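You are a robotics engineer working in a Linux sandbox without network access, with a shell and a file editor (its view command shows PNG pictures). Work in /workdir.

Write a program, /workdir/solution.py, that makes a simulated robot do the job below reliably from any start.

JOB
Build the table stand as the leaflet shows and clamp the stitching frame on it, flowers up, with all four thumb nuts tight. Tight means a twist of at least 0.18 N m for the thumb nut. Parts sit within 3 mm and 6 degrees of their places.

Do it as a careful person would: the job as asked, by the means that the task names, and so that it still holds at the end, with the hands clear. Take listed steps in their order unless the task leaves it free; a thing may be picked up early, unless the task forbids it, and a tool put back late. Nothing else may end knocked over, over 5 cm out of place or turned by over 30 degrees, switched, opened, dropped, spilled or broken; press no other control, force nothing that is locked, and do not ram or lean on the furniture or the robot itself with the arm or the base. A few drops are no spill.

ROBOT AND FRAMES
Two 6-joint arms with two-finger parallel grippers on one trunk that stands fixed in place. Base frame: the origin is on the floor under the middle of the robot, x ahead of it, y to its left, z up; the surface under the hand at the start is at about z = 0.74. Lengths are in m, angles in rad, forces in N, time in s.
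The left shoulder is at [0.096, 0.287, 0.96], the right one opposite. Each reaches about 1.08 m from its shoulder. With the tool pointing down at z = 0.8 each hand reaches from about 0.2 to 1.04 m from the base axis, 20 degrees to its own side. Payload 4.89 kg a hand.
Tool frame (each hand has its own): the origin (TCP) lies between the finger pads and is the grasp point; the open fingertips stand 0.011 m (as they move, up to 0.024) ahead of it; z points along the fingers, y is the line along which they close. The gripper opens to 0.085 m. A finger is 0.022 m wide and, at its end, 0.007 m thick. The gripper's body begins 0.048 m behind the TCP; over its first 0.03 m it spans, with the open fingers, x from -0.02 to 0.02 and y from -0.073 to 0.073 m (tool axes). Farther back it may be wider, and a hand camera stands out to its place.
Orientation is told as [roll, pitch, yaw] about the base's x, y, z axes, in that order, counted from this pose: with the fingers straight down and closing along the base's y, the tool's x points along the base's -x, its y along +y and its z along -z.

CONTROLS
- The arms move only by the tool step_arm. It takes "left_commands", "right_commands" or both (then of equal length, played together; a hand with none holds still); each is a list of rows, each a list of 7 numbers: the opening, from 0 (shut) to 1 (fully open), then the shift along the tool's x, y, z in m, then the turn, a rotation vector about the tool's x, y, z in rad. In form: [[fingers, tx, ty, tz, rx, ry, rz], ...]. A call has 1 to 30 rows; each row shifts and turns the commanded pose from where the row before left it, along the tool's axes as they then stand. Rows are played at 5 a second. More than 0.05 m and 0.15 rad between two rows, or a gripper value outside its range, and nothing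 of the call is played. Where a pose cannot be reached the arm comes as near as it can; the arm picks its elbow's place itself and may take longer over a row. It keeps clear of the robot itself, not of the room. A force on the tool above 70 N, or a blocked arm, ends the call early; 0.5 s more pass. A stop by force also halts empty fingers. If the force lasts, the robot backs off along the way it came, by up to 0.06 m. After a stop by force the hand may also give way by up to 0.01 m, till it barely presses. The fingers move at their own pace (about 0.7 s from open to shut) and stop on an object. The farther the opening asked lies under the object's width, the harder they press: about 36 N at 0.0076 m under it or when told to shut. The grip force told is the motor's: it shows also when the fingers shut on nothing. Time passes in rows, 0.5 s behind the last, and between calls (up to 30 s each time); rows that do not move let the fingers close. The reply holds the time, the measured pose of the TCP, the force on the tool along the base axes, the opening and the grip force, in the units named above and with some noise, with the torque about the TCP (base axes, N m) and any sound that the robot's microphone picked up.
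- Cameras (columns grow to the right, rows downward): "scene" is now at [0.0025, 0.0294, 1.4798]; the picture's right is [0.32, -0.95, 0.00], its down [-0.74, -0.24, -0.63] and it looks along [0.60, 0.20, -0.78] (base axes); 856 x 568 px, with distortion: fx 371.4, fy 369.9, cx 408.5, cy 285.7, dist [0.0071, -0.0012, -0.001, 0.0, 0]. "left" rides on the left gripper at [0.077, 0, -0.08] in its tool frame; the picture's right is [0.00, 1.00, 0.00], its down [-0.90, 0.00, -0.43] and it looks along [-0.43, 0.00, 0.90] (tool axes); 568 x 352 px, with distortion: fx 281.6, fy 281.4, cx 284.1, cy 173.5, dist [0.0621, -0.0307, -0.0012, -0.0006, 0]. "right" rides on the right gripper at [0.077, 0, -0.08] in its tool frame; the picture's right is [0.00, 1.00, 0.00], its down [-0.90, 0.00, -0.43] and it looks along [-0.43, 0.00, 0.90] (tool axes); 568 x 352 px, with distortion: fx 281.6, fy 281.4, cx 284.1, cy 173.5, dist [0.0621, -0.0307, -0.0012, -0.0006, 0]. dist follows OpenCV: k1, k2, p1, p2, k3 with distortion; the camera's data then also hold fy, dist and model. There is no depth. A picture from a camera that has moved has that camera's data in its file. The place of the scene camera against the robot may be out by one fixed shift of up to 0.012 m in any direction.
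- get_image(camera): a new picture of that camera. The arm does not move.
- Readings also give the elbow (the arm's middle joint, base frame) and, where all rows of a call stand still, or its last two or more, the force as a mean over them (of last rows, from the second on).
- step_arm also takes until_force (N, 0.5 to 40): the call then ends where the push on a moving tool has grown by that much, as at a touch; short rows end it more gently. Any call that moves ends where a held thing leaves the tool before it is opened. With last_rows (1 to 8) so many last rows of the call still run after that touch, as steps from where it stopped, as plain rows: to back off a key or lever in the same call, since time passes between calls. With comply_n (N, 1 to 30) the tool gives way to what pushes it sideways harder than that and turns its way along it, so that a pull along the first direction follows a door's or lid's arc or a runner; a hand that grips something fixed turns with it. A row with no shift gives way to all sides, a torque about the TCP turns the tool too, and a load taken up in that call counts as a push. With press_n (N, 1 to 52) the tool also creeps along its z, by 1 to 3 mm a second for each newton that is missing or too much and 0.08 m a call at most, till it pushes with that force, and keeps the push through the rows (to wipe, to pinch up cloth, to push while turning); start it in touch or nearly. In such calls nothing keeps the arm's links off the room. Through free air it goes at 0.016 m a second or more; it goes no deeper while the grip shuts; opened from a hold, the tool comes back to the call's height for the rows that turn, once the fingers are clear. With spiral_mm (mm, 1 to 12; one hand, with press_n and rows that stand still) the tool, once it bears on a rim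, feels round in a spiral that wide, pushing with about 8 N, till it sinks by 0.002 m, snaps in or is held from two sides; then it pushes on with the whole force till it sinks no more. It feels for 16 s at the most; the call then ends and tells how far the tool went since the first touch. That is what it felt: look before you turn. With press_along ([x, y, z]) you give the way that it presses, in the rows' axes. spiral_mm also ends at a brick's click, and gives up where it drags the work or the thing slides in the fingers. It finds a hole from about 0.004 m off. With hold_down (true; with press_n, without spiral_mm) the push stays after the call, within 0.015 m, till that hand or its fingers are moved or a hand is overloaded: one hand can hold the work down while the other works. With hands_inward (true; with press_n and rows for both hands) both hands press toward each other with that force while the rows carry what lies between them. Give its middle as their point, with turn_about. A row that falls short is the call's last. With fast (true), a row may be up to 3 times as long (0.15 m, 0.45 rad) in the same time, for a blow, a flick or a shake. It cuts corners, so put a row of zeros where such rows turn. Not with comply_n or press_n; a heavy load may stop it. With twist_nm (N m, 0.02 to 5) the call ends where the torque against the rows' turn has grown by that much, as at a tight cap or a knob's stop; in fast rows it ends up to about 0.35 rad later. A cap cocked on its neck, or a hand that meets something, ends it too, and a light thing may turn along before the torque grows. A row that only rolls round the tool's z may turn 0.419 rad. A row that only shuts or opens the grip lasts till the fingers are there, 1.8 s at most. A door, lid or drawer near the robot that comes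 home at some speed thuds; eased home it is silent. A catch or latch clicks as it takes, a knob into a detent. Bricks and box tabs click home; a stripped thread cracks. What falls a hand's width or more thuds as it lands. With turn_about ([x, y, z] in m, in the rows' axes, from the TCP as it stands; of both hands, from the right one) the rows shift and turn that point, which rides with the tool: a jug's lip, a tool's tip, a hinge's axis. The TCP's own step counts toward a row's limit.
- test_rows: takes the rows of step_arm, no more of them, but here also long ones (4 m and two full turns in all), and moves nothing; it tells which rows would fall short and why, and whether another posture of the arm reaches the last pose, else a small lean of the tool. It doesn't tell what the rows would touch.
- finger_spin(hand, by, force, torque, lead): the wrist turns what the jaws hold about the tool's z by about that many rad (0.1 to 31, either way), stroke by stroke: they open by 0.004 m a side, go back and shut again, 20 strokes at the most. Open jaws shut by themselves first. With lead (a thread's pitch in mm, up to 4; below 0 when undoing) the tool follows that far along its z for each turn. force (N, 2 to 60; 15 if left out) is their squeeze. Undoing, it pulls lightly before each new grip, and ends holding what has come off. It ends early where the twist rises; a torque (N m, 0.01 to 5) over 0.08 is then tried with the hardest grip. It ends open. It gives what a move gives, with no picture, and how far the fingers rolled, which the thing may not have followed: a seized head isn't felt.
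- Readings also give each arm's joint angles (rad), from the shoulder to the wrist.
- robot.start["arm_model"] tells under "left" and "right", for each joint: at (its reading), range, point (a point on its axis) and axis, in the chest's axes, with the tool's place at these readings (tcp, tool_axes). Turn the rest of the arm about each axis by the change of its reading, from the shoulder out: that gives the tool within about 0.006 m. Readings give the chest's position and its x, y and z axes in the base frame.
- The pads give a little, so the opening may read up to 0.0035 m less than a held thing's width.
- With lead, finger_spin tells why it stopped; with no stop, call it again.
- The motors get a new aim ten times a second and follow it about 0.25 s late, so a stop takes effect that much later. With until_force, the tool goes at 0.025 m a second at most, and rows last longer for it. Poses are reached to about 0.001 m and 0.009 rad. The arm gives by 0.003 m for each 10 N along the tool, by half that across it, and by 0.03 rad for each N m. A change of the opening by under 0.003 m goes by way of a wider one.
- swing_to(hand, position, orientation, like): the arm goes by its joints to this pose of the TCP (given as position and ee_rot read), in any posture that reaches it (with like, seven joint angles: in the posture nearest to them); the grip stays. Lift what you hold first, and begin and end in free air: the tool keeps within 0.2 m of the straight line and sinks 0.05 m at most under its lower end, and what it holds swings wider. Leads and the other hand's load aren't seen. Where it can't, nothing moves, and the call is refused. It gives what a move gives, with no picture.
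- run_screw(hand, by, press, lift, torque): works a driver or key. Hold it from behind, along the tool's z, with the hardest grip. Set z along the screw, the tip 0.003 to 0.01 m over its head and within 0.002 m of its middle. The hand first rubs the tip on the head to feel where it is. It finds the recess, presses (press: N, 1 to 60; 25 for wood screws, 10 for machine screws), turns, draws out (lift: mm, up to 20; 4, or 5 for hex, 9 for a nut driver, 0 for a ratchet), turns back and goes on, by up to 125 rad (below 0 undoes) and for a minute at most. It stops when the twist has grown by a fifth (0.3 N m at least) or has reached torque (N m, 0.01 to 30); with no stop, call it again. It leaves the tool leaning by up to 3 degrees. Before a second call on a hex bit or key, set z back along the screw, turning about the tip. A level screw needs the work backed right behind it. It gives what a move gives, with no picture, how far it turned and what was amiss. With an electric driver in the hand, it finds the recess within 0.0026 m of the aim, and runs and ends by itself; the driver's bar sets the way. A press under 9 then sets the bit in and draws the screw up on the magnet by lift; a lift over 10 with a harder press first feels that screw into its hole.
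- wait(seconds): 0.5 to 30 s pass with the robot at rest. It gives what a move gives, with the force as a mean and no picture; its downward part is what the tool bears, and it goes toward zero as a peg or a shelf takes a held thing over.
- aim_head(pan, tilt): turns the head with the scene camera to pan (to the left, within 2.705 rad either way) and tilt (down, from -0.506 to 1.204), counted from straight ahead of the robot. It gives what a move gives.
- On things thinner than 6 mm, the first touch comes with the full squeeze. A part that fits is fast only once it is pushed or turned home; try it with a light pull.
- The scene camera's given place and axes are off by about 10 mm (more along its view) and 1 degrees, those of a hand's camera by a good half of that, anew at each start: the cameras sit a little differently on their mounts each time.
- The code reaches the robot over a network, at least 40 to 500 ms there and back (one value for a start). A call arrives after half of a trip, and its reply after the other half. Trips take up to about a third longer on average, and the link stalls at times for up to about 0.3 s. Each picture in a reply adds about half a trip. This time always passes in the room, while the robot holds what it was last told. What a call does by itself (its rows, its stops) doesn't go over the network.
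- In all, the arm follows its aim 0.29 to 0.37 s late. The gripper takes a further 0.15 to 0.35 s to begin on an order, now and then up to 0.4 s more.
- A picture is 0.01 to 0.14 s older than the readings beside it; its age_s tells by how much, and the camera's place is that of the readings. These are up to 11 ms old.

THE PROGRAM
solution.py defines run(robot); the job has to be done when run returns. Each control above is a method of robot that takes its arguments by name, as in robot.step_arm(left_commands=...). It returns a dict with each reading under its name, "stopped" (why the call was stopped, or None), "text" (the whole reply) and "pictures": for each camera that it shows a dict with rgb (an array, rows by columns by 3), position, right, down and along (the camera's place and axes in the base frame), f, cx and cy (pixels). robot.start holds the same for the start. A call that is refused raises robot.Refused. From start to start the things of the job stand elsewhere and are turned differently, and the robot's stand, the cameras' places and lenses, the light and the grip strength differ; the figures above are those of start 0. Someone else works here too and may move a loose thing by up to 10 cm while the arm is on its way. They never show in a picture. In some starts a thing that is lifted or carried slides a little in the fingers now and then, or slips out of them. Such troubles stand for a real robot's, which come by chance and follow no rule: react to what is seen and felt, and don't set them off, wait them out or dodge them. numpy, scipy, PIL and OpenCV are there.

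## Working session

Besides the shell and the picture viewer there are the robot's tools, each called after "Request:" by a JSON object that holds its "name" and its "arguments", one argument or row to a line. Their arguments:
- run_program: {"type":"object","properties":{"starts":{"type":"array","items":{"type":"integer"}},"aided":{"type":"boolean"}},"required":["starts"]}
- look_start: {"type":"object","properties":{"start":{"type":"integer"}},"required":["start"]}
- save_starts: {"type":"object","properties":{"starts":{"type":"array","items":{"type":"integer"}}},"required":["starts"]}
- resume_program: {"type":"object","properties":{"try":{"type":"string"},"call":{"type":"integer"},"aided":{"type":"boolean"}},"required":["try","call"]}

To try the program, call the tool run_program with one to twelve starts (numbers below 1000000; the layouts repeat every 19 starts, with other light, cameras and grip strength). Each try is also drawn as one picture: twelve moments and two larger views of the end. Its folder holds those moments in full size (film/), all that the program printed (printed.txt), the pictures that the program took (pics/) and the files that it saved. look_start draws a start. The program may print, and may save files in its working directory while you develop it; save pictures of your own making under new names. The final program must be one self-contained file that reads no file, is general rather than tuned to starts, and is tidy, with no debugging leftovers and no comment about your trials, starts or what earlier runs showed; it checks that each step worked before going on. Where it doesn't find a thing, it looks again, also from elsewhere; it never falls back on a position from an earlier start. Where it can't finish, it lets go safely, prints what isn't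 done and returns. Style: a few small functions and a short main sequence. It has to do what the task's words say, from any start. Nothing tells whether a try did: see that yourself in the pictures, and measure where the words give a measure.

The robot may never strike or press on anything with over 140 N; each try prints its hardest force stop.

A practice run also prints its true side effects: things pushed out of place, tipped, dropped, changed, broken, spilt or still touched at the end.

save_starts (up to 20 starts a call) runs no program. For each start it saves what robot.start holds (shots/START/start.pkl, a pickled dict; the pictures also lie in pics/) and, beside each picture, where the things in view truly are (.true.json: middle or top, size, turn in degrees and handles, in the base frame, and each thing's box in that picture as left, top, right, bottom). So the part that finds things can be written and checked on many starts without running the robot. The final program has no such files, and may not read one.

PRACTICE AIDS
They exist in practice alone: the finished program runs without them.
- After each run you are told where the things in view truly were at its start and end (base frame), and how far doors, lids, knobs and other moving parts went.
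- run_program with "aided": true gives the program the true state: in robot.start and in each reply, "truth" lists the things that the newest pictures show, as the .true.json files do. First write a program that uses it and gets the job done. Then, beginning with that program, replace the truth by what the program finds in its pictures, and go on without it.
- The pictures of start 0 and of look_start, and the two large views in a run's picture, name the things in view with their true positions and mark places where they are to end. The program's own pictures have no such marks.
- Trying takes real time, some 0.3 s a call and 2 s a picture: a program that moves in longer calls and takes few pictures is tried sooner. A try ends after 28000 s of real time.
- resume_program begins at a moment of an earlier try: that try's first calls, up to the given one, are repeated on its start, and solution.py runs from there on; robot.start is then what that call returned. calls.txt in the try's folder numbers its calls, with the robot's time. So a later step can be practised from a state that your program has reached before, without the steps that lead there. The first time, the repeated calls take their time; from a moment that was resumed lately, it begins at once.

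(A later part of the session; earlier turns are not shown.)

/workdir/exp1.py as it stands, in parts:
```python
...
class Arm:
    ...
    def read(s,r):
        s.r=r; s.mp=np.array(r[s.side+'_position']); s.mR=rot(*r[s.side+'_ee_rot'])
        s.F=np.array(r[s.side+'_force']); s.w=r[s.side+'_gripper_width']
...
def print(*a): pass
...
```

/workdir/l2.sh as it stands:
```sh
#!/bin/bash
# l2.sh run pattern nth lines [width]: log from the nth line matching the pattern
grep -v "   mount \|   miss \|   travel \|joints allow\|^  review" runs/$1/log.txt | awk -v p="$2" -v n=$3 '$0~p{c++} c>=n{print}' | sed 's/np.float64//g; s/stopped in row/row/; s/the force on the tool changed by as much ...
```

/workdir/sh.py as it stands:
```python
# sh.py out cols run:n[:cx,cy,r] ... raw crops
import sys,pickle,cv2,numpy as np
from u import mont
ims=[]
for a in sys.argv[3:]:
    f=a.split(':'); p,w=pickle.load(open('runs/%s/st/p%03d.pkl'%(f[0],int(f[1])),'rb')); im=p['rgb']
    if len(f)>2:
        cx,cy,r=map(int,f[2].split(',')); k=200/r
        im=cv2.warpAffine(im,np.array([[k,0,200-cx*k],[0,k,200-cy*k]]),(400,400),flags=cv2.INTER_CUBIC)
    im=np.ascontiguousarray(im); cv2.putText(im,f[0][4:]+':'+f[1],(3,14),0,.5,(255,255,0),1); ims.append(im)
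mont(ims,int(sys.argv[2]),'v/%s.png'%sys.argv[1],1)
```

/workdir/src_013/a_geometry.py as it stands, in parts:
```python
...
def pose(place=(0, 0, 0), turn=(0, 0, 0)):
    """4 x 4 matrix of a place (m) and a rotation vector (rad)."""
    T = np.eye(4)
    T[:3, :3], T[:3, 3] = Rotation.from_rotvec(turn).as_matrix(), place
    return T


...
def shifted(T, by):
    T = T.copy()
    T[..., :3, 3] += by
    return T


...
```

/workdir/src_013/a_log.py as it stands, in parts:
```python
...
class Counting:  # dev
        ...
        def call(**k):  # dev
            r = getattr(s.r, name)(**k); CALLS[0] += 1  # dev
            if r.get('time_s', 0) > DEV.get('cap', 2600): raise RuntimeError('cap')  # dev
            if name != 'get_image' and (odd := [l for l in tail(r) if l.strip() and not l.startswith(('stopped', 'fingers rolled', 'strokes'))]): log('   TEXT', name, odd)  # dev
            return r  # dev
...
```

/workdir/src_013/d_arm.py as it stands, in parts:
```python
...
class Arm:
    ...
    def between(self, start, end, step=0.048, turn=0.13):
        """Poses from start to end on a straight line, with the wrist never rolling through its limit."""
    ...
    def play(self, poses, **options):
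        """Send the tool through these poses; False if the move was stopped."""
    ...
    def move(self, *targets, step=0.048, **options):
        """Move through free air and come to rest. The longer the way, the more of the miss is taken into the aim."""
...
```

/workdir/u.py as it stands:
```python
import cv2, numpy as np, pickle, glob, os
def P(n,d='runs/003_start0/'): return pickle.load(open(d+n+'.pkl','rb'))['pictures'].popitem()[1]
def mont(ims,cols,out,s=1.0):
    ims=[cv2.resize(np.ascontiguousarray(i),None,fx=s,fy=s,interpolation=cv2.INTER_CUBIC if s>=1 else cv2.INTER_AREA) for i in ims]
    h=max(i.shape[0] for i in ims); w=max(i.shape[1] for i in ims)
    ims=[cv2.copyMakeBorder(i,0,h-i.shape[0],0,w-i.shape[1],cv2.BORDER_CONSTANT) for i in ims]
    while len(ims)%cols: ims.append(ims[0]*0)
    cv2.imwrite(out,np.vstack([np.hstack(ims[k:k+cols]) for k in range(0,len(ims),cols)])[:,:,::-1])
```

Request:
{"name": "run_program", "arguments": {
  "starts": [0]
}}

```text
start 0: the program crashed; ended at 0 s after 1 calls; force stops 0; side effects: none; picture: runs/014_start0/film.png
truly, at the start (base frame, m): stand board middle [0.631, 0.26, 0.751], turned -90.0 degrees; stand leg middle [0.7, 0.043, 0.819], turned -93.0 degrees; toe clamp middle [0.435, 0.227, 0.75], turned 1.0 degrees; stand leg middle [0.696, -0.024, 0.819], turned -93.0 degrees; toe clamp middle [0.457, 0.011, 0.75], turned 134.0 degrees; stand leg middle [0.692, -0.09, 0.819], turned -93.0 degrees; toe clamp middle [0.611, 0.064, 0.75], turned 176.0 degrees; stand leg middle [0.689, -0.157, 0.819], turned -93.0 degrees; toe clamp middle [0.443, -0.068, 0.75], turned -149.0 degrees; side bar middle [0.717, 0.621, 0.75], turned 44.0 degrees; side bar middle [0.839, 0.361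, 0.75], turned 7.0 degrees; stitching frame middle [0.518, 0.57, 0.747], turned -87.0 degrees; needle dish middle [0.53, -0.08, 0.752], turned 158.0 degrees; pincushion middle [0.834, 0.148, 0.762], turned 87.0 degrees; chart post middle [0.781, 0.015, 0.823], turned -90.0 degrees; stitch chart card middle [0.779, -0.12, 0.78], turned -90.0 degrees
truly, at the end (base frame, m): stand board middle [0.631, 0.26, 0.751], turned -90.0 degrees; stand leg middle [0.7, 0.043, 0.819], turned -93.0 degrees; toe clamp middle [0.435, 0.227, 0.75], turned 1.0 degrees; stand leg middle [0.696, -0.024, 0.819], turned -93.0 degrees; toe clamp middle [0.457, 0.011, 0.75], turned 134.0 degrees; stand leg middle [0.692, -0.09, 0.819], turned -93.0 degrees; toe clamp middle [0.611, 0.064, 0.75], turned 176.0 degrees; stand leg middle [0.689, -0.157, 0.819], turned -93.0 degrees; toe clamp middle [0.443, -0.068, 0.75], turned -149.0 degrees; side bar middle [0.717, 0.621, 0.75], turned 44.0 degrees; side bar middle [0.839, 0.361, 0.75], turned 7.0 degrees; stitching frame middle [0.518, 0.57, 0.747], turned -87.0 degrees; needle dish middle [0.53, -0.08, 0.752], turned 158.0 degrees; pincushion middle [0.834, 0.148, 0.762], turned 87.0 degrees; chart post middle [0.781, 0.015, 0.823], turned -90.0 degrees; stitch chart card middle [0.779, -0.12, 0.78], turned -90.0 degrees
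<frozen runpy>:88: UserWarning: Gimbal lock detected. Setting third angle to zero since it is not possible to uniquely determine all angles.
swing_to was refused: it found no way there; nothing moved
Traceback (most recent call last):
  File "solution.py", line 25, in run
    arm.play(line(arm.aim,shifted(T,(0,0,.12)),.03))
             ^^^^
UnboundLocalError: cannot access local variable 'line' where it is not associated with a value
```

```bash
cd /workdir; cat > solution.py <<'E'
import glob
for f in sorted(glob.glob('/workdir/src/[a-d]_*.py')): exec(compile(open(f).read(),f,'exec'))
def run(robot):
    arm=Arm(robot,'right'); arm.opening=0.044
    arm.move(pose((.27,-.3,1.0))@DOWN)
    for yaw,ds in ((0,(0,55,65,75,80,85,90,100,115,135,160)),(45,(55,75,85,100,130)),(90,(55,75,85,100,130))):
        out=[]
        for d in ds:
            T=pose((.27,-.3,.7395-d/1000))@mm(yaw=yaw)@DOWN
            arm.move(T); f0,m0=arm.force,arm.torque
            E=shifted(T,(.17,0,0))
            arm.play(arm.between(arm.aim,E,.006),until_force=5)
            st=bool(arm.stopped); x0=arm.tool[0,3]
            arm.play([shifted(arm.aim,(.001,0,0))]*4); arm.call('wait',seconds=1)
            F,M=arm.force-f0,arm.torque-m0
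            print(yaw,d,st,'x',round(1000*(arm.tool[0,3]+.00015*F[0]*0),1),'F',F.round(0),'h',round(1000*M[1]/F[0]),'y',round(-1000*M[2]/F[0]))
            arm.move(T)
    arm.move(pose((.27,-.3,1.0))@DOWN)
E
```

```text
(no output)
```

Request:
{"name": "run_program", "arguments": {
  "starts": [0],
  "aided": true
}}

```text
start 0: the program crashed; ended at 107 s after 77 calls; force stops 0; side effects: none; picture: runs/015_start0/film.png
truly, at the start (base frame, m): stand board middle [0.631, 0.26, 0.751], turned -90.0 degrees; stand leg middle [0.7, 0.043, 0.819], turned -93.0 degrees; toe clamp middle [0.435, 0.227, 0.75], turned 1.0 degrees; stand leg middle [0.696, -0.024, 0.819], turned -93.0 degrees; toe clamp middle [0.457, 0.011, 0.75], turned 134.0 degrees; stand leg middle [0.692, -0.09, 0.819], turned -93.0 degrees; toe clamp middle [0.611, 0.064, 0.75], turned 176.0 degrees; stand leg middle [0.689, -0.157, 0.819], turned -93.0 degrees; toe clamp middle [0.443, -0.068, 0.75], turned -149.0 degrees; side bar middle [0.717, 0.621, 0.75], turned 44.0 degrees; side bar middle [0.839, 0.361, 0.75], turned 7.0 degrees; stitching frame middle [0.518, 0.57, 0.747], turned -87.0 degrees; needle dish middle [0.53, -0.08, 0.752], turned 158.0 degrees; pincushion middle [0.834, 0.148, 0.762], turned 87.0 degrees; chart post middle [0.781, 0.015, 0.823], turned -90.0 degrees; stitch chart card middle [0.779, -0.12, 0.78], turned -90.0 degrees
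truly, at the end (base frame, m): stand board middle [0.631, 0.26, 0.751], turned -90.0 degrees; stand leg middle [0.7, 0.043, 0.819], turned -93.0 degrees; toe clamp middle [0.435, 0.227, 0.75], turned 1.0 degrees; stand leg middle [0.696, -0.024, 0.819], turned -93.0 degrees; toe clamp middle [0.457, 0.011, 0.75], turned 134.0 degrees; stand leg middle [0.692, -0.09, 0.819], turned -93.0 degrees; toe clamp middle [0.611, 0.064, 0.75], turned 176.0 degrees; stand leg middle [0.689, -0.157, 0.819], turned -93.0 degrees; toe clamp middle [0.443, -0.068, 0.75], turned -149.0 degrees; side bar middle [0.717, 0.621, 0.75], turned 44.0 degrees; side bar middle [0.839, 0.361, 0.75], turned 7.0 degrees; stitching frame middle [0.518, 0.57, 0.747], turned -87.0 degrees; needle dish middle [0.53, -0.08, 0.752], turned 158.0 degrees; pincushion middle [0.834, 0.148, 0.762], turned 87.0 degrees; chart post middle [0.781, 0.015, 0.823], turned -90.0 degrees; stitch chart card middle [0.779, -0.12, 0.78], turned -90.0 degrees
0 0 True x 398.3 F [ 0. -1. -1.] h 125 y -100
0 55 True x 316.4 F [-5.  3. -3.] h -21 y -6
0 65 True x 316.6 F [-4.  3. -7.] h -15 y 10
0 75 True x 317.6 F [ 2. -4. -2.] h -6 y -17
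0 80 True x 318.0 F [-8.  2. -3.] h -6 y -5
0 85 True x 318.5 F [-4. -2. -5.] h -14 y 5
0 90 True x 319.0 F [-7.  3. -7.] h -1 y 1
0 100 True x 319.6 F [-5. -0. -6.] h -17 y -2
0 115 True x 320.0 F [-5.  4. -8.] h -6 y 6
0 135 True x 320.5 F [-1. -1. -2.] h -43 y 14
0 160 True x 321.5 F [-3. -1. -5.] h -3 y -3
45 55 True x 322.7 F [-5. -2. -4.] h -6 y -4
45 75 True x 322.9 F [-8. -2. -5.] h -1 y 8
45 85 True x 323.7 F [-12.   2.  -2.] h -9 y 5
45 100 True x 324.1 F [-10.   1.   0.] h 4 y 2
Traceback (most recent call last):
  File "solution.py", line 10, in run
    arm.move(T); f0,m0=arm.force,arm.torque
    ~~~~~~~~^^^
  File "/workdir/src/d_arm.py", line 99, in move
    raise Setback(f'the {self.side} arm was stopped: {self.stopped}')
<run_path>.Setback: the right arm was stopped: stopped in row 2 (right hand): the held thing left the tool; the commanded pose is now the measured one
```

View /workdir/runs/015_start0/film/06_58s.png

```text
The path /workdir/runs/015_start0/film/06_58s.png does not exist. Please provide a valid path.
```

```bash
cd /workdir; ls runs/015_start0/film; python -c "
from u import mont
import cv2,glob
mont([cv2.imread(f)[...,::-1] for f in sorted(glob.glob('runs/015_start0/film/*.png'))[3:11:2]],2,'v/a.png',1)"
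```

```text
00_0s.png
01_16s.png
02_22s.png
03_34s.png
04_45s.png
05_51s.png
06_61s.png
07_66s.png
08_78s.png
09_90s.png
10_97s.png
11_107s.png
```

View /workdir/v/a.png

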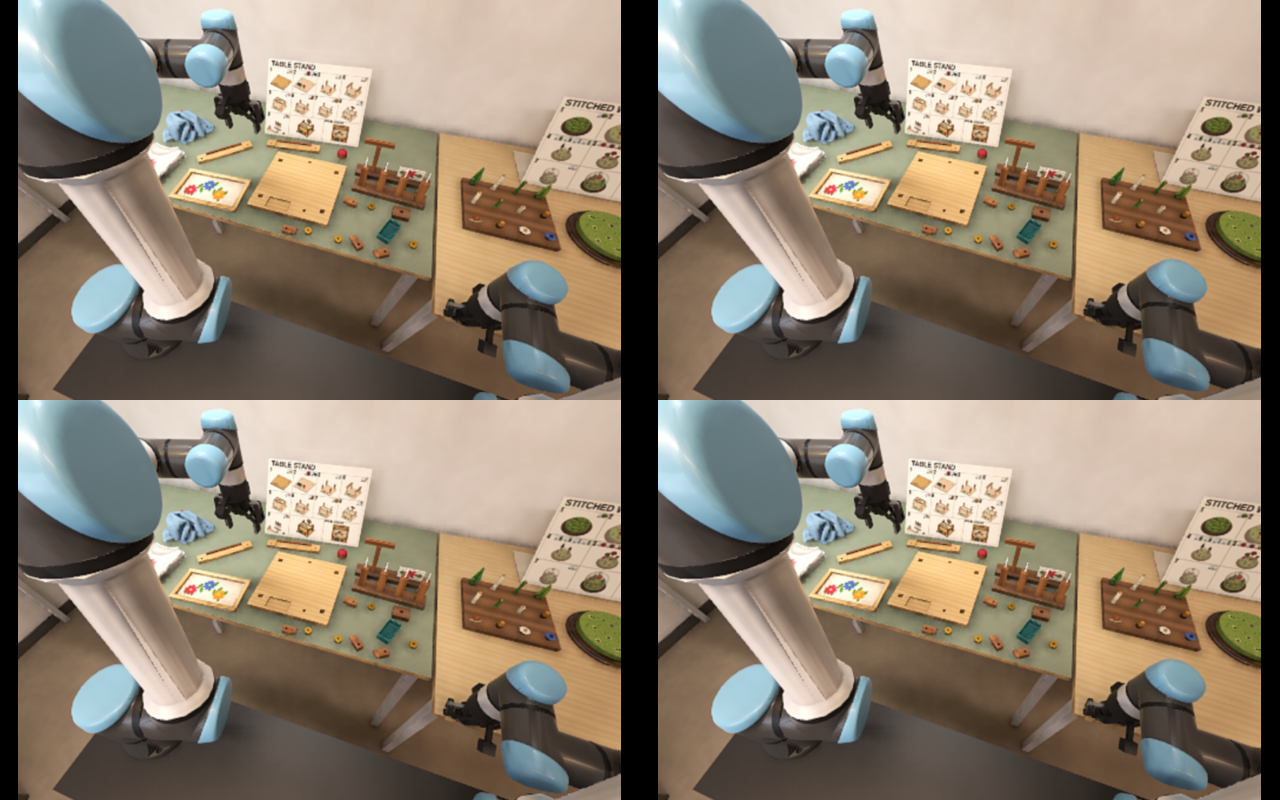

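```bash
cd /workdir; cat > solution.py <<'E'
import glob
for f in sorted(glob.glob('/workdir/src/[a-d]_*.py')): exec(compile(open(f).read(),f,'exec'))
def run(robot):
    arm=Arm(robot,'left'); arm.opening=0.02
    for off in (64,58,52,48,44,40,36,32,26,18):
        T=pose((.781,.066+off/1000,.93))@mm(yaw=-90)@DOWN
        arm.move(shifted(T,(0,0,.04)),T); f0,m0=arm.force,arm.torque
        E=shifted(T,(0,0,-.155))
        arm.play(arm.between(arm.aim,E,.006),until_force=3)
        st=bool(arm.stopped); arm.call('wait',seconds=1)
        F,M=arm.force-f0,arm.torque-m0
        print(off,st,'off',round(1000*arm.tool[1,3]-66,1),'d',round(902-1000*arm.tool[2,3],1),'F',F.round(1),'M',M.round(2))
        arm.move(T)
E
```

```text
(no output)
```

Request:
{"name": "run_program", "arguments": {
  "starts": [0],
  "aided": true
}}

```text
start 0: the program ran to its end; ended at 108 s after 40 calls; force stops 0; side effects: none; picture: runs/016_start0/film.png
truly, at the start (base frame, m): stand board middle [0.631, 0.26, 0.751], turned -90.0 degrees; stand leg middle [0.7, 0.043, 0.819], turned -93.0 degrees; toe clamp middle [0.435, 0.227, 0.75], turned 1.0 degrees; stand leg middle [0.696, -0.024, 0.819], turned -93.0 degrees; toe clamp middle [0.457, 0.011, 0.75], turned 134.0 degrees; stand leg middle [0.692, -0.09, 0.819], turned -93.0 degrees; toe clamp middle [0.611, 0.064, 0.75], turned 176.0 degrees; stand leg middle [0.689, -0.157, 0.819], turned -93.0 degrees; toe clamp middle [0.443, -0.068, 0.75], turned -149.0 degrees; side bar middle [0.717, 0.621, 0.75], turned 44.0 degrees; side bar middle [0.839, 0.361, 0.75], turned 7.0 degrees; stitching frame middle [0.518, 0.57, 0.747], turned -87.0 degrees; needle dish middle [0.53, -0.08, 0.752], turned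 158.0 degrees; pincushion middle [0.834, 0.148, 0.762], turned 87.0 degrees; chart post middle [0.781, 0.015, 0.823], turned -90.0 degrees; stitch chart card middle [0.779, -0.12, 0.78], turned -90.0 degrees
truly, at the end (base frame, m): stand board middle [0.631, 0.26, 0.751], turned -90.0 degrees; stand leg middle [0.7, 0.043, 0.819], turned -93.0 degrees; toe clamp middle [0.435, 0.227, 0.75], turned 1.0 degrees; stand leg middle [0.696, -0.024, 0.819], turned -93.0 degrees; toe clamp middle [0.457, 0.011, 0.75], turned 134.0 degrees; stand leg middle [0.692, -0.09, 0.819], turned -93.0 degrees; toe clamp middle [0.611, 0.064, 0.75], turned 176.0 degrees; stand leg middle [0.689, -0.157, 0.819], turned -93.0 degrees; toe clamp middle [0.443, -0.068, 0.75], turned -149.0 degrees; side bar middle [0.717, 0.621, 0.75], turned 44.0 degrees; side bar middle [0.839, 0.361, 0.75], turned 7.0 degrees; stitching frame middle [0.518, 0.57, 0.747], turned -87.0 degrees; needle dish middle [0.53, -0.08, 0.752], turned 158.0 degrees; pincushion middle [0.834, 0.148, 0.762], turned 87.0 degrees; chart post middle [0.781, 0.015, 0.823], turned -89.0 degrees; stitch chart card middle [0.779, -0.12, 0.78], turned -90.0 degrees
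64 True off 66.6 d 116.6 F [0.4 0.6 0.3] M [-0.03 -0.03  0.  ]
58 True off 56.6 d 116.5 F [-0.3 -0.4  0.3] M [-0.02 -0.03  0.08]
52 True off 52.0 d 84.5 F [-0.4 -0.1  0.4] M [-0.08  0.   -0.01]
48 True off 48.7 d 84.2 F [-1.2  0.6  0.6] M [-0.05  0.03 -0.06]
44 True off 43.7 d 84.0 F [-1.8  1.9 -0.7] M [-0.11 -0.01 -0.01]
40 True off 39.7 d 83.7 F [1.7 0.7 1.8] M [-0.02 -0.01 -0.03]
36 True off 36.1 d 83.7 F [ 1.  -0.7  1.9] M [-0.03 -0.02  0.  ]
32 True off 32.3 d 84.2 F [-0.6 -0.3  0.3] M [-0.03  0.   -0.02]
26 True off 25.2 d 84.0 F [ 0.5 -0.1  0. ] M [-0.07  0.04  0.05]
18 True off 16.3 d 84.0 F [ 0.2 -0.4  1. ] M [ 0.03 -0.04 -0.02]
```

```bash
cd /workdir; cat > solution.py <<'E'
import glob
for f in sorted(glob.glob('/workdir/src/[a-d]_*.py')): exec(compile(open(f).read(),f,'exec'))
def run(robot):
    arm=Arm(robot,'left'); arm.opening=0.02
    for yaw,offs in ((-90,(56,54)),(-45,(80,70,62,56,50)),(0,(80,70,62,56,50,42,34)),(45,(80,70,60,50)),(70,(110,100,90,80,70,60)),(90,(120,110,100,90,80,70,60,45,30))):
      out=[]
      for off in offs:
        T=pose((.783,.066+off/1000,.90))@mm(yaw=yaw)@DOWN
        arm.move(shifted(T,(0,0,.06)),T); f0,m0=arm.force,arm.torque
        E=shifted(T,(0,0,-.11))
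        arm.play(arm.between(arm.aim,E,.006),until_force=3)
        st=bool(arm.stopped); arm.call('wait',seconds=.5)
        out.append((round(1000*float(arm.tool[1,3])-66),round(902-1000*arm.tool[2,3]) if st else None))
        arm.move(T)
      arm.move(shifted(T,(0,0,.06)))
      print(yaw,out)
E
```

```text
(no output)
```

Request:
{"name": "run_program", "arguments": {
  "starts": [0],
  "aided": true
}}

```text
start 0: the program ran to its end; ended at 327 s after 138 calls; force stops 0; side effects: none; picture: runs/017_start0/film.png
truly, at the start (base frame, m): stand board middle [0.631, 0.26, 0.751], turned -90.0 degrees; stand leg middle [0.7, 0.043, 0.819], turned -93.0 degrees; toe clamp middle [0.435, 0.227, 0.75], turned 1.0 degrees; stand leg middle [0.696, -0.024, 0.819], turned -93.0 degrees; toe clamp middle [0.457, 0.011, 0.75], turned 134.0 degrees; stand leg middle [0.692, -0.09, 0.819], turned -93.0 degrees; toe clamp middle [0.611, 0.064, 0.75], turned 176.0 degrees; stand leg middle [0.689, -0.157, 0.819], turned -93.0 degrees; toe clamp middle [0.443, -0.068, 0.75], turned -149.0 degrees; side bar middle [0.717, 0.621, 0.75], turned 44.0 degrees; side bar middle [0.839, 0.361, 0.75], turned 7.0 degrees; stitching frame middle [0.518, 0.57, 0.747], turned -87.0 degrees; needle dish middle [0.53, -0.08, 0.752], turned 158.0 degrees; pincushion middle [0.834, 0.148, 0.762], turned 87.0 degrees; chart post middle [0.781, 0.015, 0.823], turned -90.0 degrees; stitch chart card middle [0.779, -0.12, 0.78], turned -90.0 degrees
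truly, at the end (base frame, m): stand board middle [0.631, 0.26, 0.751], turned -90.0 degrees; stand leg middle [0.7, 0.043, 0.819], turned -93.0 degrees; toe clamp middle [0.435, 0.227, 0.75], turned 1.0 degrees; stand leg middle [0.696, -0.024, 0.819], turned -93.0 degrees; toe clamp middle [0.457, 0.011, 0.75], turned 134.0 degrees; stand leg middle [0.692, -0.09, 0.819], turned -93.0 degrees; toe clamp middle [0.611, 0.064, 0.75], turned 176.0 degrees; stand leg middle [0.689, -0.157, 0.819], turned -93.0 degrees; toe clamp middle [0.443, -0.068, 0.75], turned -149.0 degrees; side bar middle [0.717, 0.621, 0.75], turned 44.0 degrees; side bar middle [0.839, 0.361, 0.75], turned 7.0 degrees; stitching frame middle [0.518, 0.57, 0.747], turned -87.0 degrees; needle dish middle [0.53, -0.08, 0.752], turned 158.0 degrees; pincushion middle [0.834, 0.148, 0.762], turned 87.0 degrees; chart post middle [0.782, 0.003, 0.824], turned -90.0 degrees; stitch chart card middle [0.779, -0.12, 0.78], turned -90.0 degrees
-90 [(57, None), (56, None)]
-45 [(81, None), (71, None), (62, None), (56, None), (50, None)]
0 [(82, None), (70, None), (61, None), (56, None), (49, None), (41, None), (34, 57)]
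45 [(80, None), (70, None), (61, None), (51, None)]
70 [(111, None), (101, None), (92, None), (82, None), (72, None), (61, None)]
90 [(122, None), (110, None), (102, None), (90, None), (81, None), (70, None), (60, 77), (46, 78), (30, 81)]
```

```bash
cd /workdir
grep -v "   mount \|   miss \|   travel \|joints allow" runs/013_start23/log.txt | awk '/dev drop/{f=1} f{print}' | grep "search\|recall\|SETBACK\|^leg" | cut -c1-200 | head -14;  echo; grep -v "   mount \|   miss \|   travel \|joints allow" runs/013_start28/log.txt | awk '/dev drop/{f=1} f{print}' | grep -v "^  review" | awk '/^      pic/{printf "<p%s c%s>",$2,$4; next}{print}' | cut -c1-220 | head -24; grep -o "'drop'[^}]*}" sol_013.py
```

```text
SETBACK dev drop
  recall leg leg rack 0.18 [3.5, 1.9, -0.4, -4.3, -1.6, 1.5]
  search leg 2 [(0.71, [523.0, -97.0, 751.0, 90.0, 0.0, -1.0])]
leg [115.0, 97.0, 7.0, 0.0, 0.0, 0.0] True 0.0 left [650.5, -19.5, 744.5, 0.0, 0.0, -91.8] [0.0, 0.0, 107.1, 180.0, 0.0, 90.0] 0.042 
leg [-115.0, 97.0, 7.0, 0.0, 0.0, 0.0] True 0.0 left [640.1, -152.5, 744.5, 0.0, 0.0, -95.8] [0.0, -0.0, 107.1, 180.0, 0.0, 0.0] 0.042 
leg [115.0, -97.0, 7.0, 0.0, 0.0, 0.0] True 0.1 right [634.2, -219.2, 744.5, 0.0, 0.0, -95.7] [-0.0, 0.0, 107.1, 180.0, 0.0, 180.0] 0.042 
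SETBACK no leg can be taken
SETBACK no leg can be taken
SETBACK no leg can be taken
SETBACK no leg can be taken
SETBACK no leg can be taken
SETBACK no leg can be taken

SETBACK dev drop
<p25 c71><p26 c73><p27 c75><p28 c77>  search pincushion 2 [(0.69, [814.0, -3.0, 743.0, 45.0, 0.0, -173.0])]
  search thumb nut 11 []
pincushion [55.0, -112.0, 9.0, 0.0, 0.0, 0.0] False 2.02 right [814.4, -3.0, 742.6, 45.4, 0.0, -172.6] [-20.2, 0.0, 30.1, -122.6, 0.0, -90.0] 0.058 [576.0, -84.0, 738.8, 0.0, 0.0, 165.0]
<p29 c80>  seen 0.76 [2.0, 0.1, -0.1, 0.3, -5.6, -5.5]
  gripped 39.1 of 40.0 [-0.1  0.   0. ] 217.2
<p30 c85>  in hand 0.66 [2.3, 0.2, -2.8, -0.0, 0.0, 0.0] of 0.32 0.66 0.66
  tip 0.0 0 [-3.7   0.   -3.36]
    peck 0 [-0.13, 1.1, 6.8, 0.16, 0.01, 0.0] F [ 0.4 -0.1 -0.5] M [-0.06  0.03 -0.02] 226.9
   stopped stopped in row 4 (right hand): the force on the tool changed by as much as was asked; the commanded  [0.  0.2 1.6] [573.6, -92.7, 773.7, 179.7, -57.9, 75.3] 0.0391
    lower [0.64, 2.09, 3.1, 0.38, -0.27, 0.01] [0.  0.2 1.6] [ 0.04 -0.01  0.  ] 228.4
    lower [0.24, 1.09, 2.7, 0.44, -0.28, 0.24] [1.4 4.4 9.6] [ 0.24 -0.1   0.  ] 229.9
pincushion [55.0, -112.0, 9.0, 0.0, 0.0, 0.0] True 0.66 left [576.0, -84.0, 738.8, 0.0, 0.0, 165.0] [0.0, -0.0, 41.1, 180.0, 0.0, -30.0] 0.058 
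<p31 c94>  seen 0.02 [-0.7, 1.2, 0.0, 0.0, 0.0, -0.0]
SETBACK the pincushion is not where it was
<p32 c99><p33 c101><p34 c103><p35 c105>  search pincushion 11 []
  search thumb nut 2 [(0.76, [590.0, -235.0, 739.0, 0.0, 0.0, -12.0])]
<p36 c108><p37 c110><p38 c112><p39 c114><p40 c116><p41 c118><p42 c121><p43 c123><p44 c125><p45 c127><p46 c129><p47 c131>  search pincushion 11 []
SETBACK no pincushion can be taken
<p48 c136><p49 c138><p50 c140><p51 c142>  search pincushion 11 []
<p52 c145><p53 c147><p54 c149><p55 c151><p56 c153><p57 c155><p58 c158><p59 c160><p60 c162><p61 c164><p62 c166><p63 c168>  search pincushion 11 []
SETBACK no pincushion can be taken
<p64 c173><p65 c175><p66 c177><p67 c179>  search pincushion 11 []
<p68 c182><p69 c184><p70 c186><p71 c188><p72 c190><p73 c192><p74 c195><p75 c197><p76 c199><p77 c201><p78 c203><p79 c205>  search pincushion 11 []
'drop':{'leg':(-.09,0,.03),'toe clamp':(0,0,.05)}
'drop':{'side bar':(0,0,.05),'dish':(0,0,.05),'thumb nut':(0,0,.05)}
'drop':{'pincushion':(0,0,.03),'frame':(0,0,.03),'chart post':(0,0,0)}
'drop', {}
```

```bash
cd /workdir; export OMP_NUM_THREADS=1 OPENBLAS_NUM_THREADS=1; python sh.py a 3 013_start28:29 013_start28:30 013_start28:31 013_start28:32 013_start28:33 013_start28:34
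```

```text
(no output)
```

View /workdir/v/a.png

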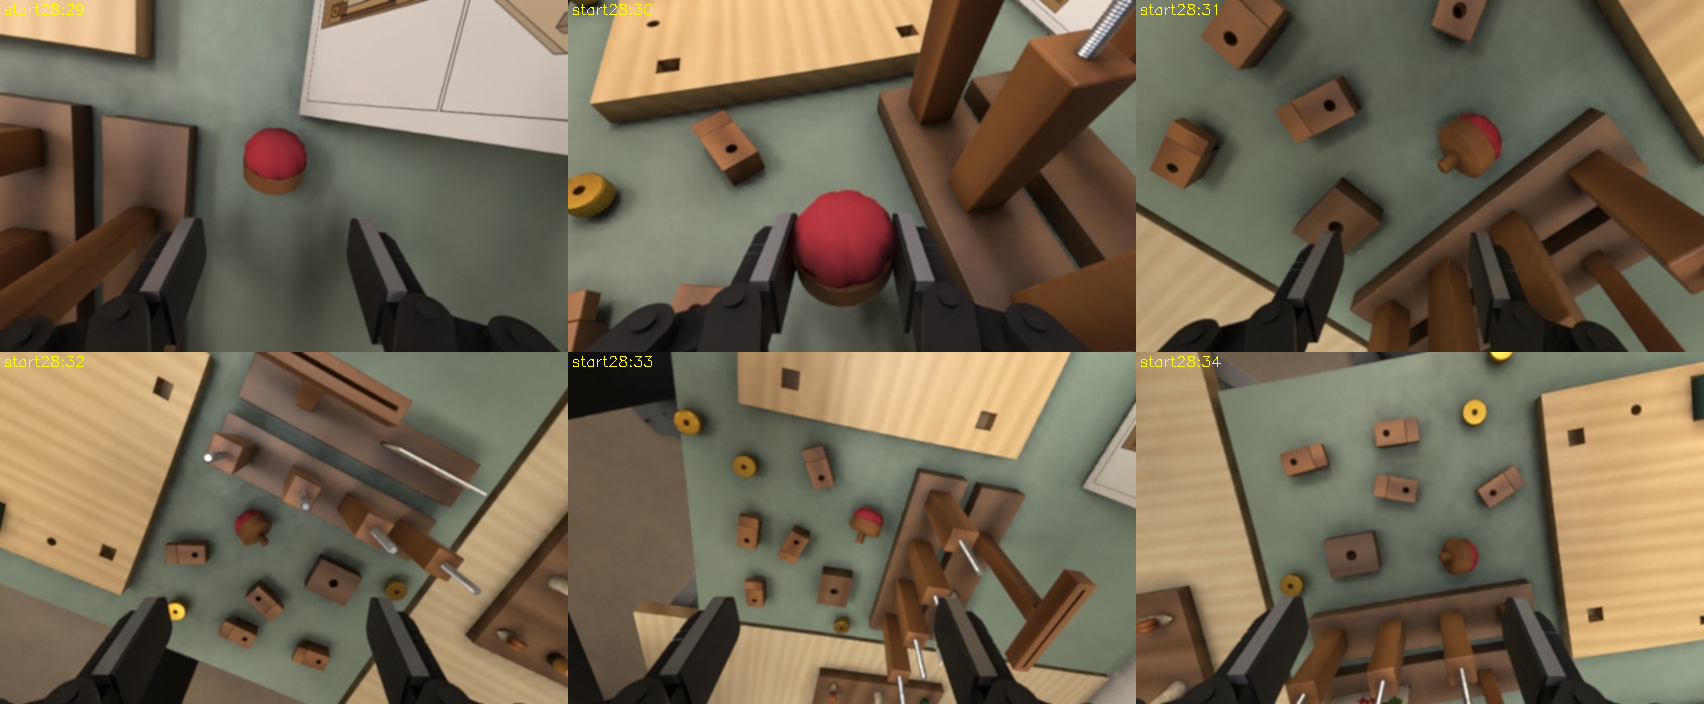

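```bash
cd /workdir; ./l2.sh 013_start16 '^side bar' 1 8 170; echo; ./l2.sh 013_start2 '^side bar' 1 8 170; echo; ./l2.sh 013_start16 '^leg' 3 22 150; echo; ./l2.sh 013_start11 '^leg' 2 22 150; echo;  ./l2.sh 013_start11 '^frame' 1 30 150
```

```text
side bar [-120, 0, 112, 0, 0, 180] True 0.24 left [854.9, 508.4, 739.6, 0, 0, 133.6] [-15, -0, 25.8, 180, 0, -90] 0.057 
<p40 c145>  seen 0.87 [-0.2, 0.5, 0, 0, 0, -0.1]
  gripped 39.0 of 39.0 [ 0.2 -0.7 -0.1] 379.5
   stopped row 7 (left hand): the held thing left the tool; the commanded pose is now the measured o [ 0.9 -0.2 -0.3] [864, 509.3, 973.8, -179.8, -0.1, 50.7] 0.0002
SETBACK the side bar slipped out
<p41 c154><p42 c156><p43 c158><p44 c160>  recall side bar board 0.16 [1.5, 0.2, 8.1, -2.4, 2.6, -0.3]
  search side bar 2 [(0.79, [867, 516, 740, 0, 0, 135])]
side bar [-120, 0, 112, 0, 0, 180] True 0.24 left [866.8, 515.6, 739.6, 0, 0, 135.3] [-15, -0, 25.8, 180, 0, -90] 0.057 

side bar [120, 0, 112, 0, 0, 0] True 0.29 left [597, 576.3, 739.1, 0, 0, -5.8] [-15, 0, 25.8, 180, 0, 90] 0.057 
<p39 c123>  seen 0.87 [0.4, 0.3, 0, 0, 0, -0.1]
  gripped 38.7 of 39.0 [ 0.2 -0.7 -1. ] 295.9
   stopped row 9 (left hand): the held thing left the tool; the commanded pose is now the measured o [ 0.2 -0.4 -0.2] [598.7, 452.2, 920.4, -179.9, -0.3, 58.3] 0.0
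SETBACK the side bar slipped out
<p40 c132><p41 c134><p42 c136><p43 c138>  recall side bar board 0.15 [-11.2, 2.7, 29.1, 3.8, -0.8, -2.6]
  search side bar 2 [(0.86, [583, 578, 739, 0, 0, -6])]
side bar [120, 0, 112, 0, 0, 0] True 0.29 left [582.5, 577.5, 739.1, 0, 0, -6] [-15, 0, 25.8, 180, 0, 90] 0.057 

leg [115, 97, 7, 0, 0, 0] True 0.08 left [695.5, -130.6, 744.6, 0, 0, -90.1] [0, -0, 107.1, 180, 0, 0] 0.042 
<p33 c100>  seen 0.66 [0.1, -0.4, 0, 0, 0, 2.4]
  gripped 24.2 of 24.0 [-0.9 -0.1  0.7] 261.9
<p34 c105>  in hand 0.6 [-1, 0.2, 0, 0.1, 0, -0] of 0.6 0.65 0.64
  tip 0.18 60 [ 6.13  0.18 -0.18]
  stand 0.71 336 [-0.53, -0.1, 0, 0, 0, 0.08]
  seat 0.75 358 [0.01, 0.05, -0, 0, 0, 0.01]
    peck 0 [0.33, 0.44, 15.1, -0.25, -0.02, 0.12] F [-1.9 -1.   8.4] M [-0.02  0.04 -0.03] 273.4
    peck 1 [-0.27, 0.94, 15.1, -0.41, -0.1, 0.12] F [ 1.  -2.7  9.1] M [0.04 0.09 0.  ] 276.9
    peck 2 [0.03, -0.26, 15.1, 0.09, 0.01, 0.18] F [-2.1  0.2  9.6] M [0.12 0.15 0.03] 280.5
    peck 3 [1.63, 0.74, 15.2, -0.18, 0.44, 0] F [-3.  -1.5 12. ] M [0.1  0.29 0.02] 284.1
    peck 4 [-1.07, 0.04, 15.1, 0.18, -0.27, 0.12] F [ 3.4  0.5 11.4] M [0.13 0.01 0.  ] 287.8
    peck 5 [3.33, -1.06, 15.3, -0.24, -0.14, -0.4] F [-4.1  1.5 12.8] M [-0.18  0.17  0.1 ] 291.4
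<p35 c122>  in hand 0.69 [0.5, 0, 13.3, -0.1, 0, 0] of 0.63 0.69 0.67
  tip 0.27 60 [ 0.09  0.07 -0.  ]
  stand 0.74 336 [0.21, -0.02, 0, 0, 0, -0.03]
  seat 0.77 357 [0.01, 0.04, -0, 0, 0, 0.01]
    peck 0 [0.01, 0.17, 9.28, -0.19, -0.31, 0.37] F [ 0.  -0.6 -1.7] M [-0.03  0.04 -0.05] 319.2
    lower [0.87, -0.39, -0.42, -0.12, -0.41, 0.37] [-1.3 -0.6  3.9] [ 0.03  0.03 -0.03] 321.4
<p36 c128>  placed leg 0.77 [0, 0.3, 0, 0, 0, 1.1] of 0.77 0.77
==== call 128 cpu 45 real 417
leg [115, -97, 7, 0, 0, 0] True 0.26 right [695.5, -197.1, 744.6, 0, 0, -90.1] [-0, 0, 107.1, 180, 0, 180] 0.042 

leg [115, 97, 7, 0, 0, 0] True 0.0 left [599.7, -136.7, 744.9, 0, 0, 96.4] [-0, 0, 107.1, 180, 0, 180] 0.042 
<p30 c86>  seen 0.78 [0.6, -1.2, 0, 0, 0, 1.7]
  gripped 24.0 of 24.0 [-0.2  0.4  0.3] 217.5
<p31 c91>  in hand 0.67 [-0, -0.1, 5.3, -0, 0, 0] of 0.61 0.67 0.69
  tip 0.52 60 [0.   0.02 0.  ]
  stand 0.89 142 [0.24, -0.32, 0, 0, 0, -0.01]
  seat 0.87 155 [0.04, 0.05, 0, 0, 0, 0.01]
    peck 0 [0.28, 0.22, 10.15, 0.01, -0.52, -0.05] F [ 2.4 -0.7  0.4] M [ 0.01 -0.21  0.  ] 229.4
    lower [0.73, 0.54, -0.65, 0.01, -0.52, -0.05] [1.2 0.4 1.2] [-0.02 -0.13  0.02] 231.5
<p32 c97>  placed leg 0.81 [0.1, 0.4, 0, 0, 0, 0.1] of 0.81 0.82
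==== call 97 cpu 38 real 312
leg [-115, -97, 7, 0, 0, 0] True 0.0 left [592.3, -70.7, 744.9, 0, 0, 96.4] [-0, 0, 107.1, 180, 0, 180] 0.042 
<p33 c99>  seen 0.78 [0.1, -1.1, 0, 0, 0, 2.4]
  gripped 24.0 of 24.0 [ 1.2 -0.6 -0.1] 246.7
<p34 c104>  in hand 0.67 [-0, -0.1, 15.7, 0.1, 0, -0] of 0.5 0.67 0.67
  tip 0.42 58 [-0.3  -0.08 -0.  ]
  stand 0.76 268 [-0.15, 0.31, 0, 0, 0, 0.04]
  seat 0.7 390 [-0.08, 0.02, 0, 0, 0, -0.01]
    peck 0 [0.39, 0.19, 9.7, -0.07, -0.23, 0.01] F [ 0.4 -1.  -0.8] M [-0.01 -0.04  0.01] 258.5
    lower [0.64, 0.18, -0.2, 0.04, -0, 0.01] [-1.2  0.1  4.7] [0.04 0.05 0.  ] 260.6
<p35 c110>  placed leg 0.74 [0.1, 0.2, 0, 0, 0, 0.8] of 0.74 0.74
==== call 110 cpu 40 real 338

frame [0, 0, 124, 0, 0, 0] True 0.1 left [434.1, 521.9, 739.9, 0, 0, -82.5] [-40, -67, 29.4, 180, 0, 180] 0.034 
<p45 c152>  seen 0.78 [-0.3, 0.5, 0, 0, 0, 0.1]
  gripped 16.0 of 16.0 [0.9 0.4 1.6] 376.3
<p46 c157>  in hand 0.59 [0.4, -0, 0, -1.3, -0, -0.2] of 0.59 0.6 0.65
  stand 0.76 90 [0.68, -0.19, 0, 0, 0, 0.19]
  seat 0.75 30 [0.06, -0.12, -0, 0, 0, 0]
    peck 0 [-0.2, 0.72, 3.8, -0.26, -0.8, -0.2] F [-0.8  0.3  0.6] M [-0.04 -0.33 -0.04] 387.6
    peck 1 [-0.5, 0.52, 3.7, -0.37, -0.68, -0.14] F [0.1 0.7 1. ] M [ 0.01 -0.36  0.03] 390.9
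    peck 2 [0.6, -0.18, 3.5, -0.54, -0.45, -0.03] F [ 0.8  0.8 -0.4] M [-0.04 -0.33  0.1 ] 394.3
    peck 3 [1.6, 0.92, 3.4, -0.37, -0.51, -0.2] F [-0.1  0.6  1. ] M [ 0.01 -0.35 -0.03] 397.7
    peck 4 [-0.6, 0.42, 3.5, -0.43, -0.45, -0.15] F [-0.7  0.2  1.2] M [-0.08 -0.3   0.03] 401.0
    peck 5 [2.3, -0.28, 3.5, -0.54, -0.4, -0.15] F [-0.4 -0.1  1.6] M [-0.1  -0.3   0.04] 404.4
    peck 6 [-0.4, 1.72, 3.5, -0.37, -0.4, -0.14] F [0.  0.2 0. ] M [ 0.04 -0.27  0.01] 407.8
    peck 7 [-0.9, -0.48, 3.5, -0.66, -0.39, -0.09] F [-0.7 -0.2  0. ] M [-0.2  -0.17 -0.02] 411.1
    peck 8 [2.6, 0.82, 3.1, -0.37, -0.4, -0.26] F [-0.7  0.1  0.9] M [-0.02 -0.3   0.04] 414.5
<p47 c178>  in hand 0.63 [0.1, 0.1, 0, 0.4, 0, -0.1] of 0.63 0.61 0.65
  stand 0.79 92 [-0.02, 0.15, 0, 0, 0, 0.04]
  seat 0.7 33 [-0.01, -0.1, -0, 0, 0, 0.01]
    peck 0 [0.1, 0.33, 3.1, -0.38, -0.39, -0.1] F [-0.5  0.4  0.5] M [-0.02 -0.19 -0.01] 422.1
    peck 1 [-0.8, 0.83, 3.3, -0.38, -0.51, -0.05] F [0.2 0.3 0.1] M [ 0.02 -0.2   0.03] 425.4
    peck 2 [0.7, -0.07, 3.1, -0.38, -0.45, 0.01] F [-0.3  0.2 -0.1] M [ 0.01 -0.27  0.01] 428.8
    peck 3 [1.6, 0.43, 3, -0.38, -0.51, -0.16] F [-0.5  0.2  0.9] M [-0.01 -0.22 -0.03] 432.2
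    peck 4 [-1.4, 0.03, 3.1, -0.38, -0.39, 0.01] F [-0.4  1.2  0.2] M [ 0.03 -0.16  0.07] 435.5
    peck 5 [2.1, -0.97, 3.2, -0.67, -0.39, -0.1] F [-0.9  1.5  0. ] M [-0.18 -0.2  -0.01] 438.9
    peck 6 [-0.6, 0.83, 3.4, -0.38, -0.17, -0.1] F [-0.2  0.6 -1. ] M [-0.03 -0.14  0.03] 442.2
    peck 7 [-0.5, -1.37, 3.3, -0.67, -0.39, -0.1] F [0.2 0.1 0.9] M [-0.12 -0.21  0.04] 445.6
    peck 8 [2.5, 0.33, 3.1, -0.38, -0.17, -0.16] F [-0.4 -0.3 -0.4] M [ 0.  -0.1  0. ] 448.9
    lower [0.45, -0.18, 0.91, -0.27, -0.68, -0.22] [-1.7  0.4  5.1] [ 0.1  -0.2   0.01] 450.6
<p48 c200>  placed frame 0.74 [1, -0.1, 0, 0, 0, -0.4] of 0.74 0.78
==== call 200 cpu 46 real 519
```

```bash
cd /workdir; export OMP_NUM_THREADS=1 OPENBLAS_NUM_THREADS=1; grep -h "TEXT" runs/01[23]*/log.txt | grep -v "joints allow" | cut -c1-150 | sort | uniq -c | sort -rn | head; grep -c "sound\|thud" runs/013*/log.txt; python sh.py a 3 013_start25:33 013_start25:34 013_start25:35 013_start25:39 013_start16:34 013_start16:35
```

```text
     12    TEXT finger_spin ['hardest press of base, trunk or arm so far: 81 N', 'stops so far: 2']
      1    TEXT wait ['hardest press of base, trunk or arm so far: 81 N', 'stops so far: 2']
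runs/013_start1/log.txt:0
runs/013_start11/log.txt:0
runs/013_start13/log.txt:0
runs/013_start14/log.txt:0
runs/013_start16/log.txt:0
runs/013_start18/log.txt:0
runs/013_start19/log.txt:0
runs/013_start2/log.txt:1
runs/013_start23/log.txt:0
runs/013_start25/log.txt:0
runs/013_start26/log.txt:0
runs/013_start28/log.txt:0
```

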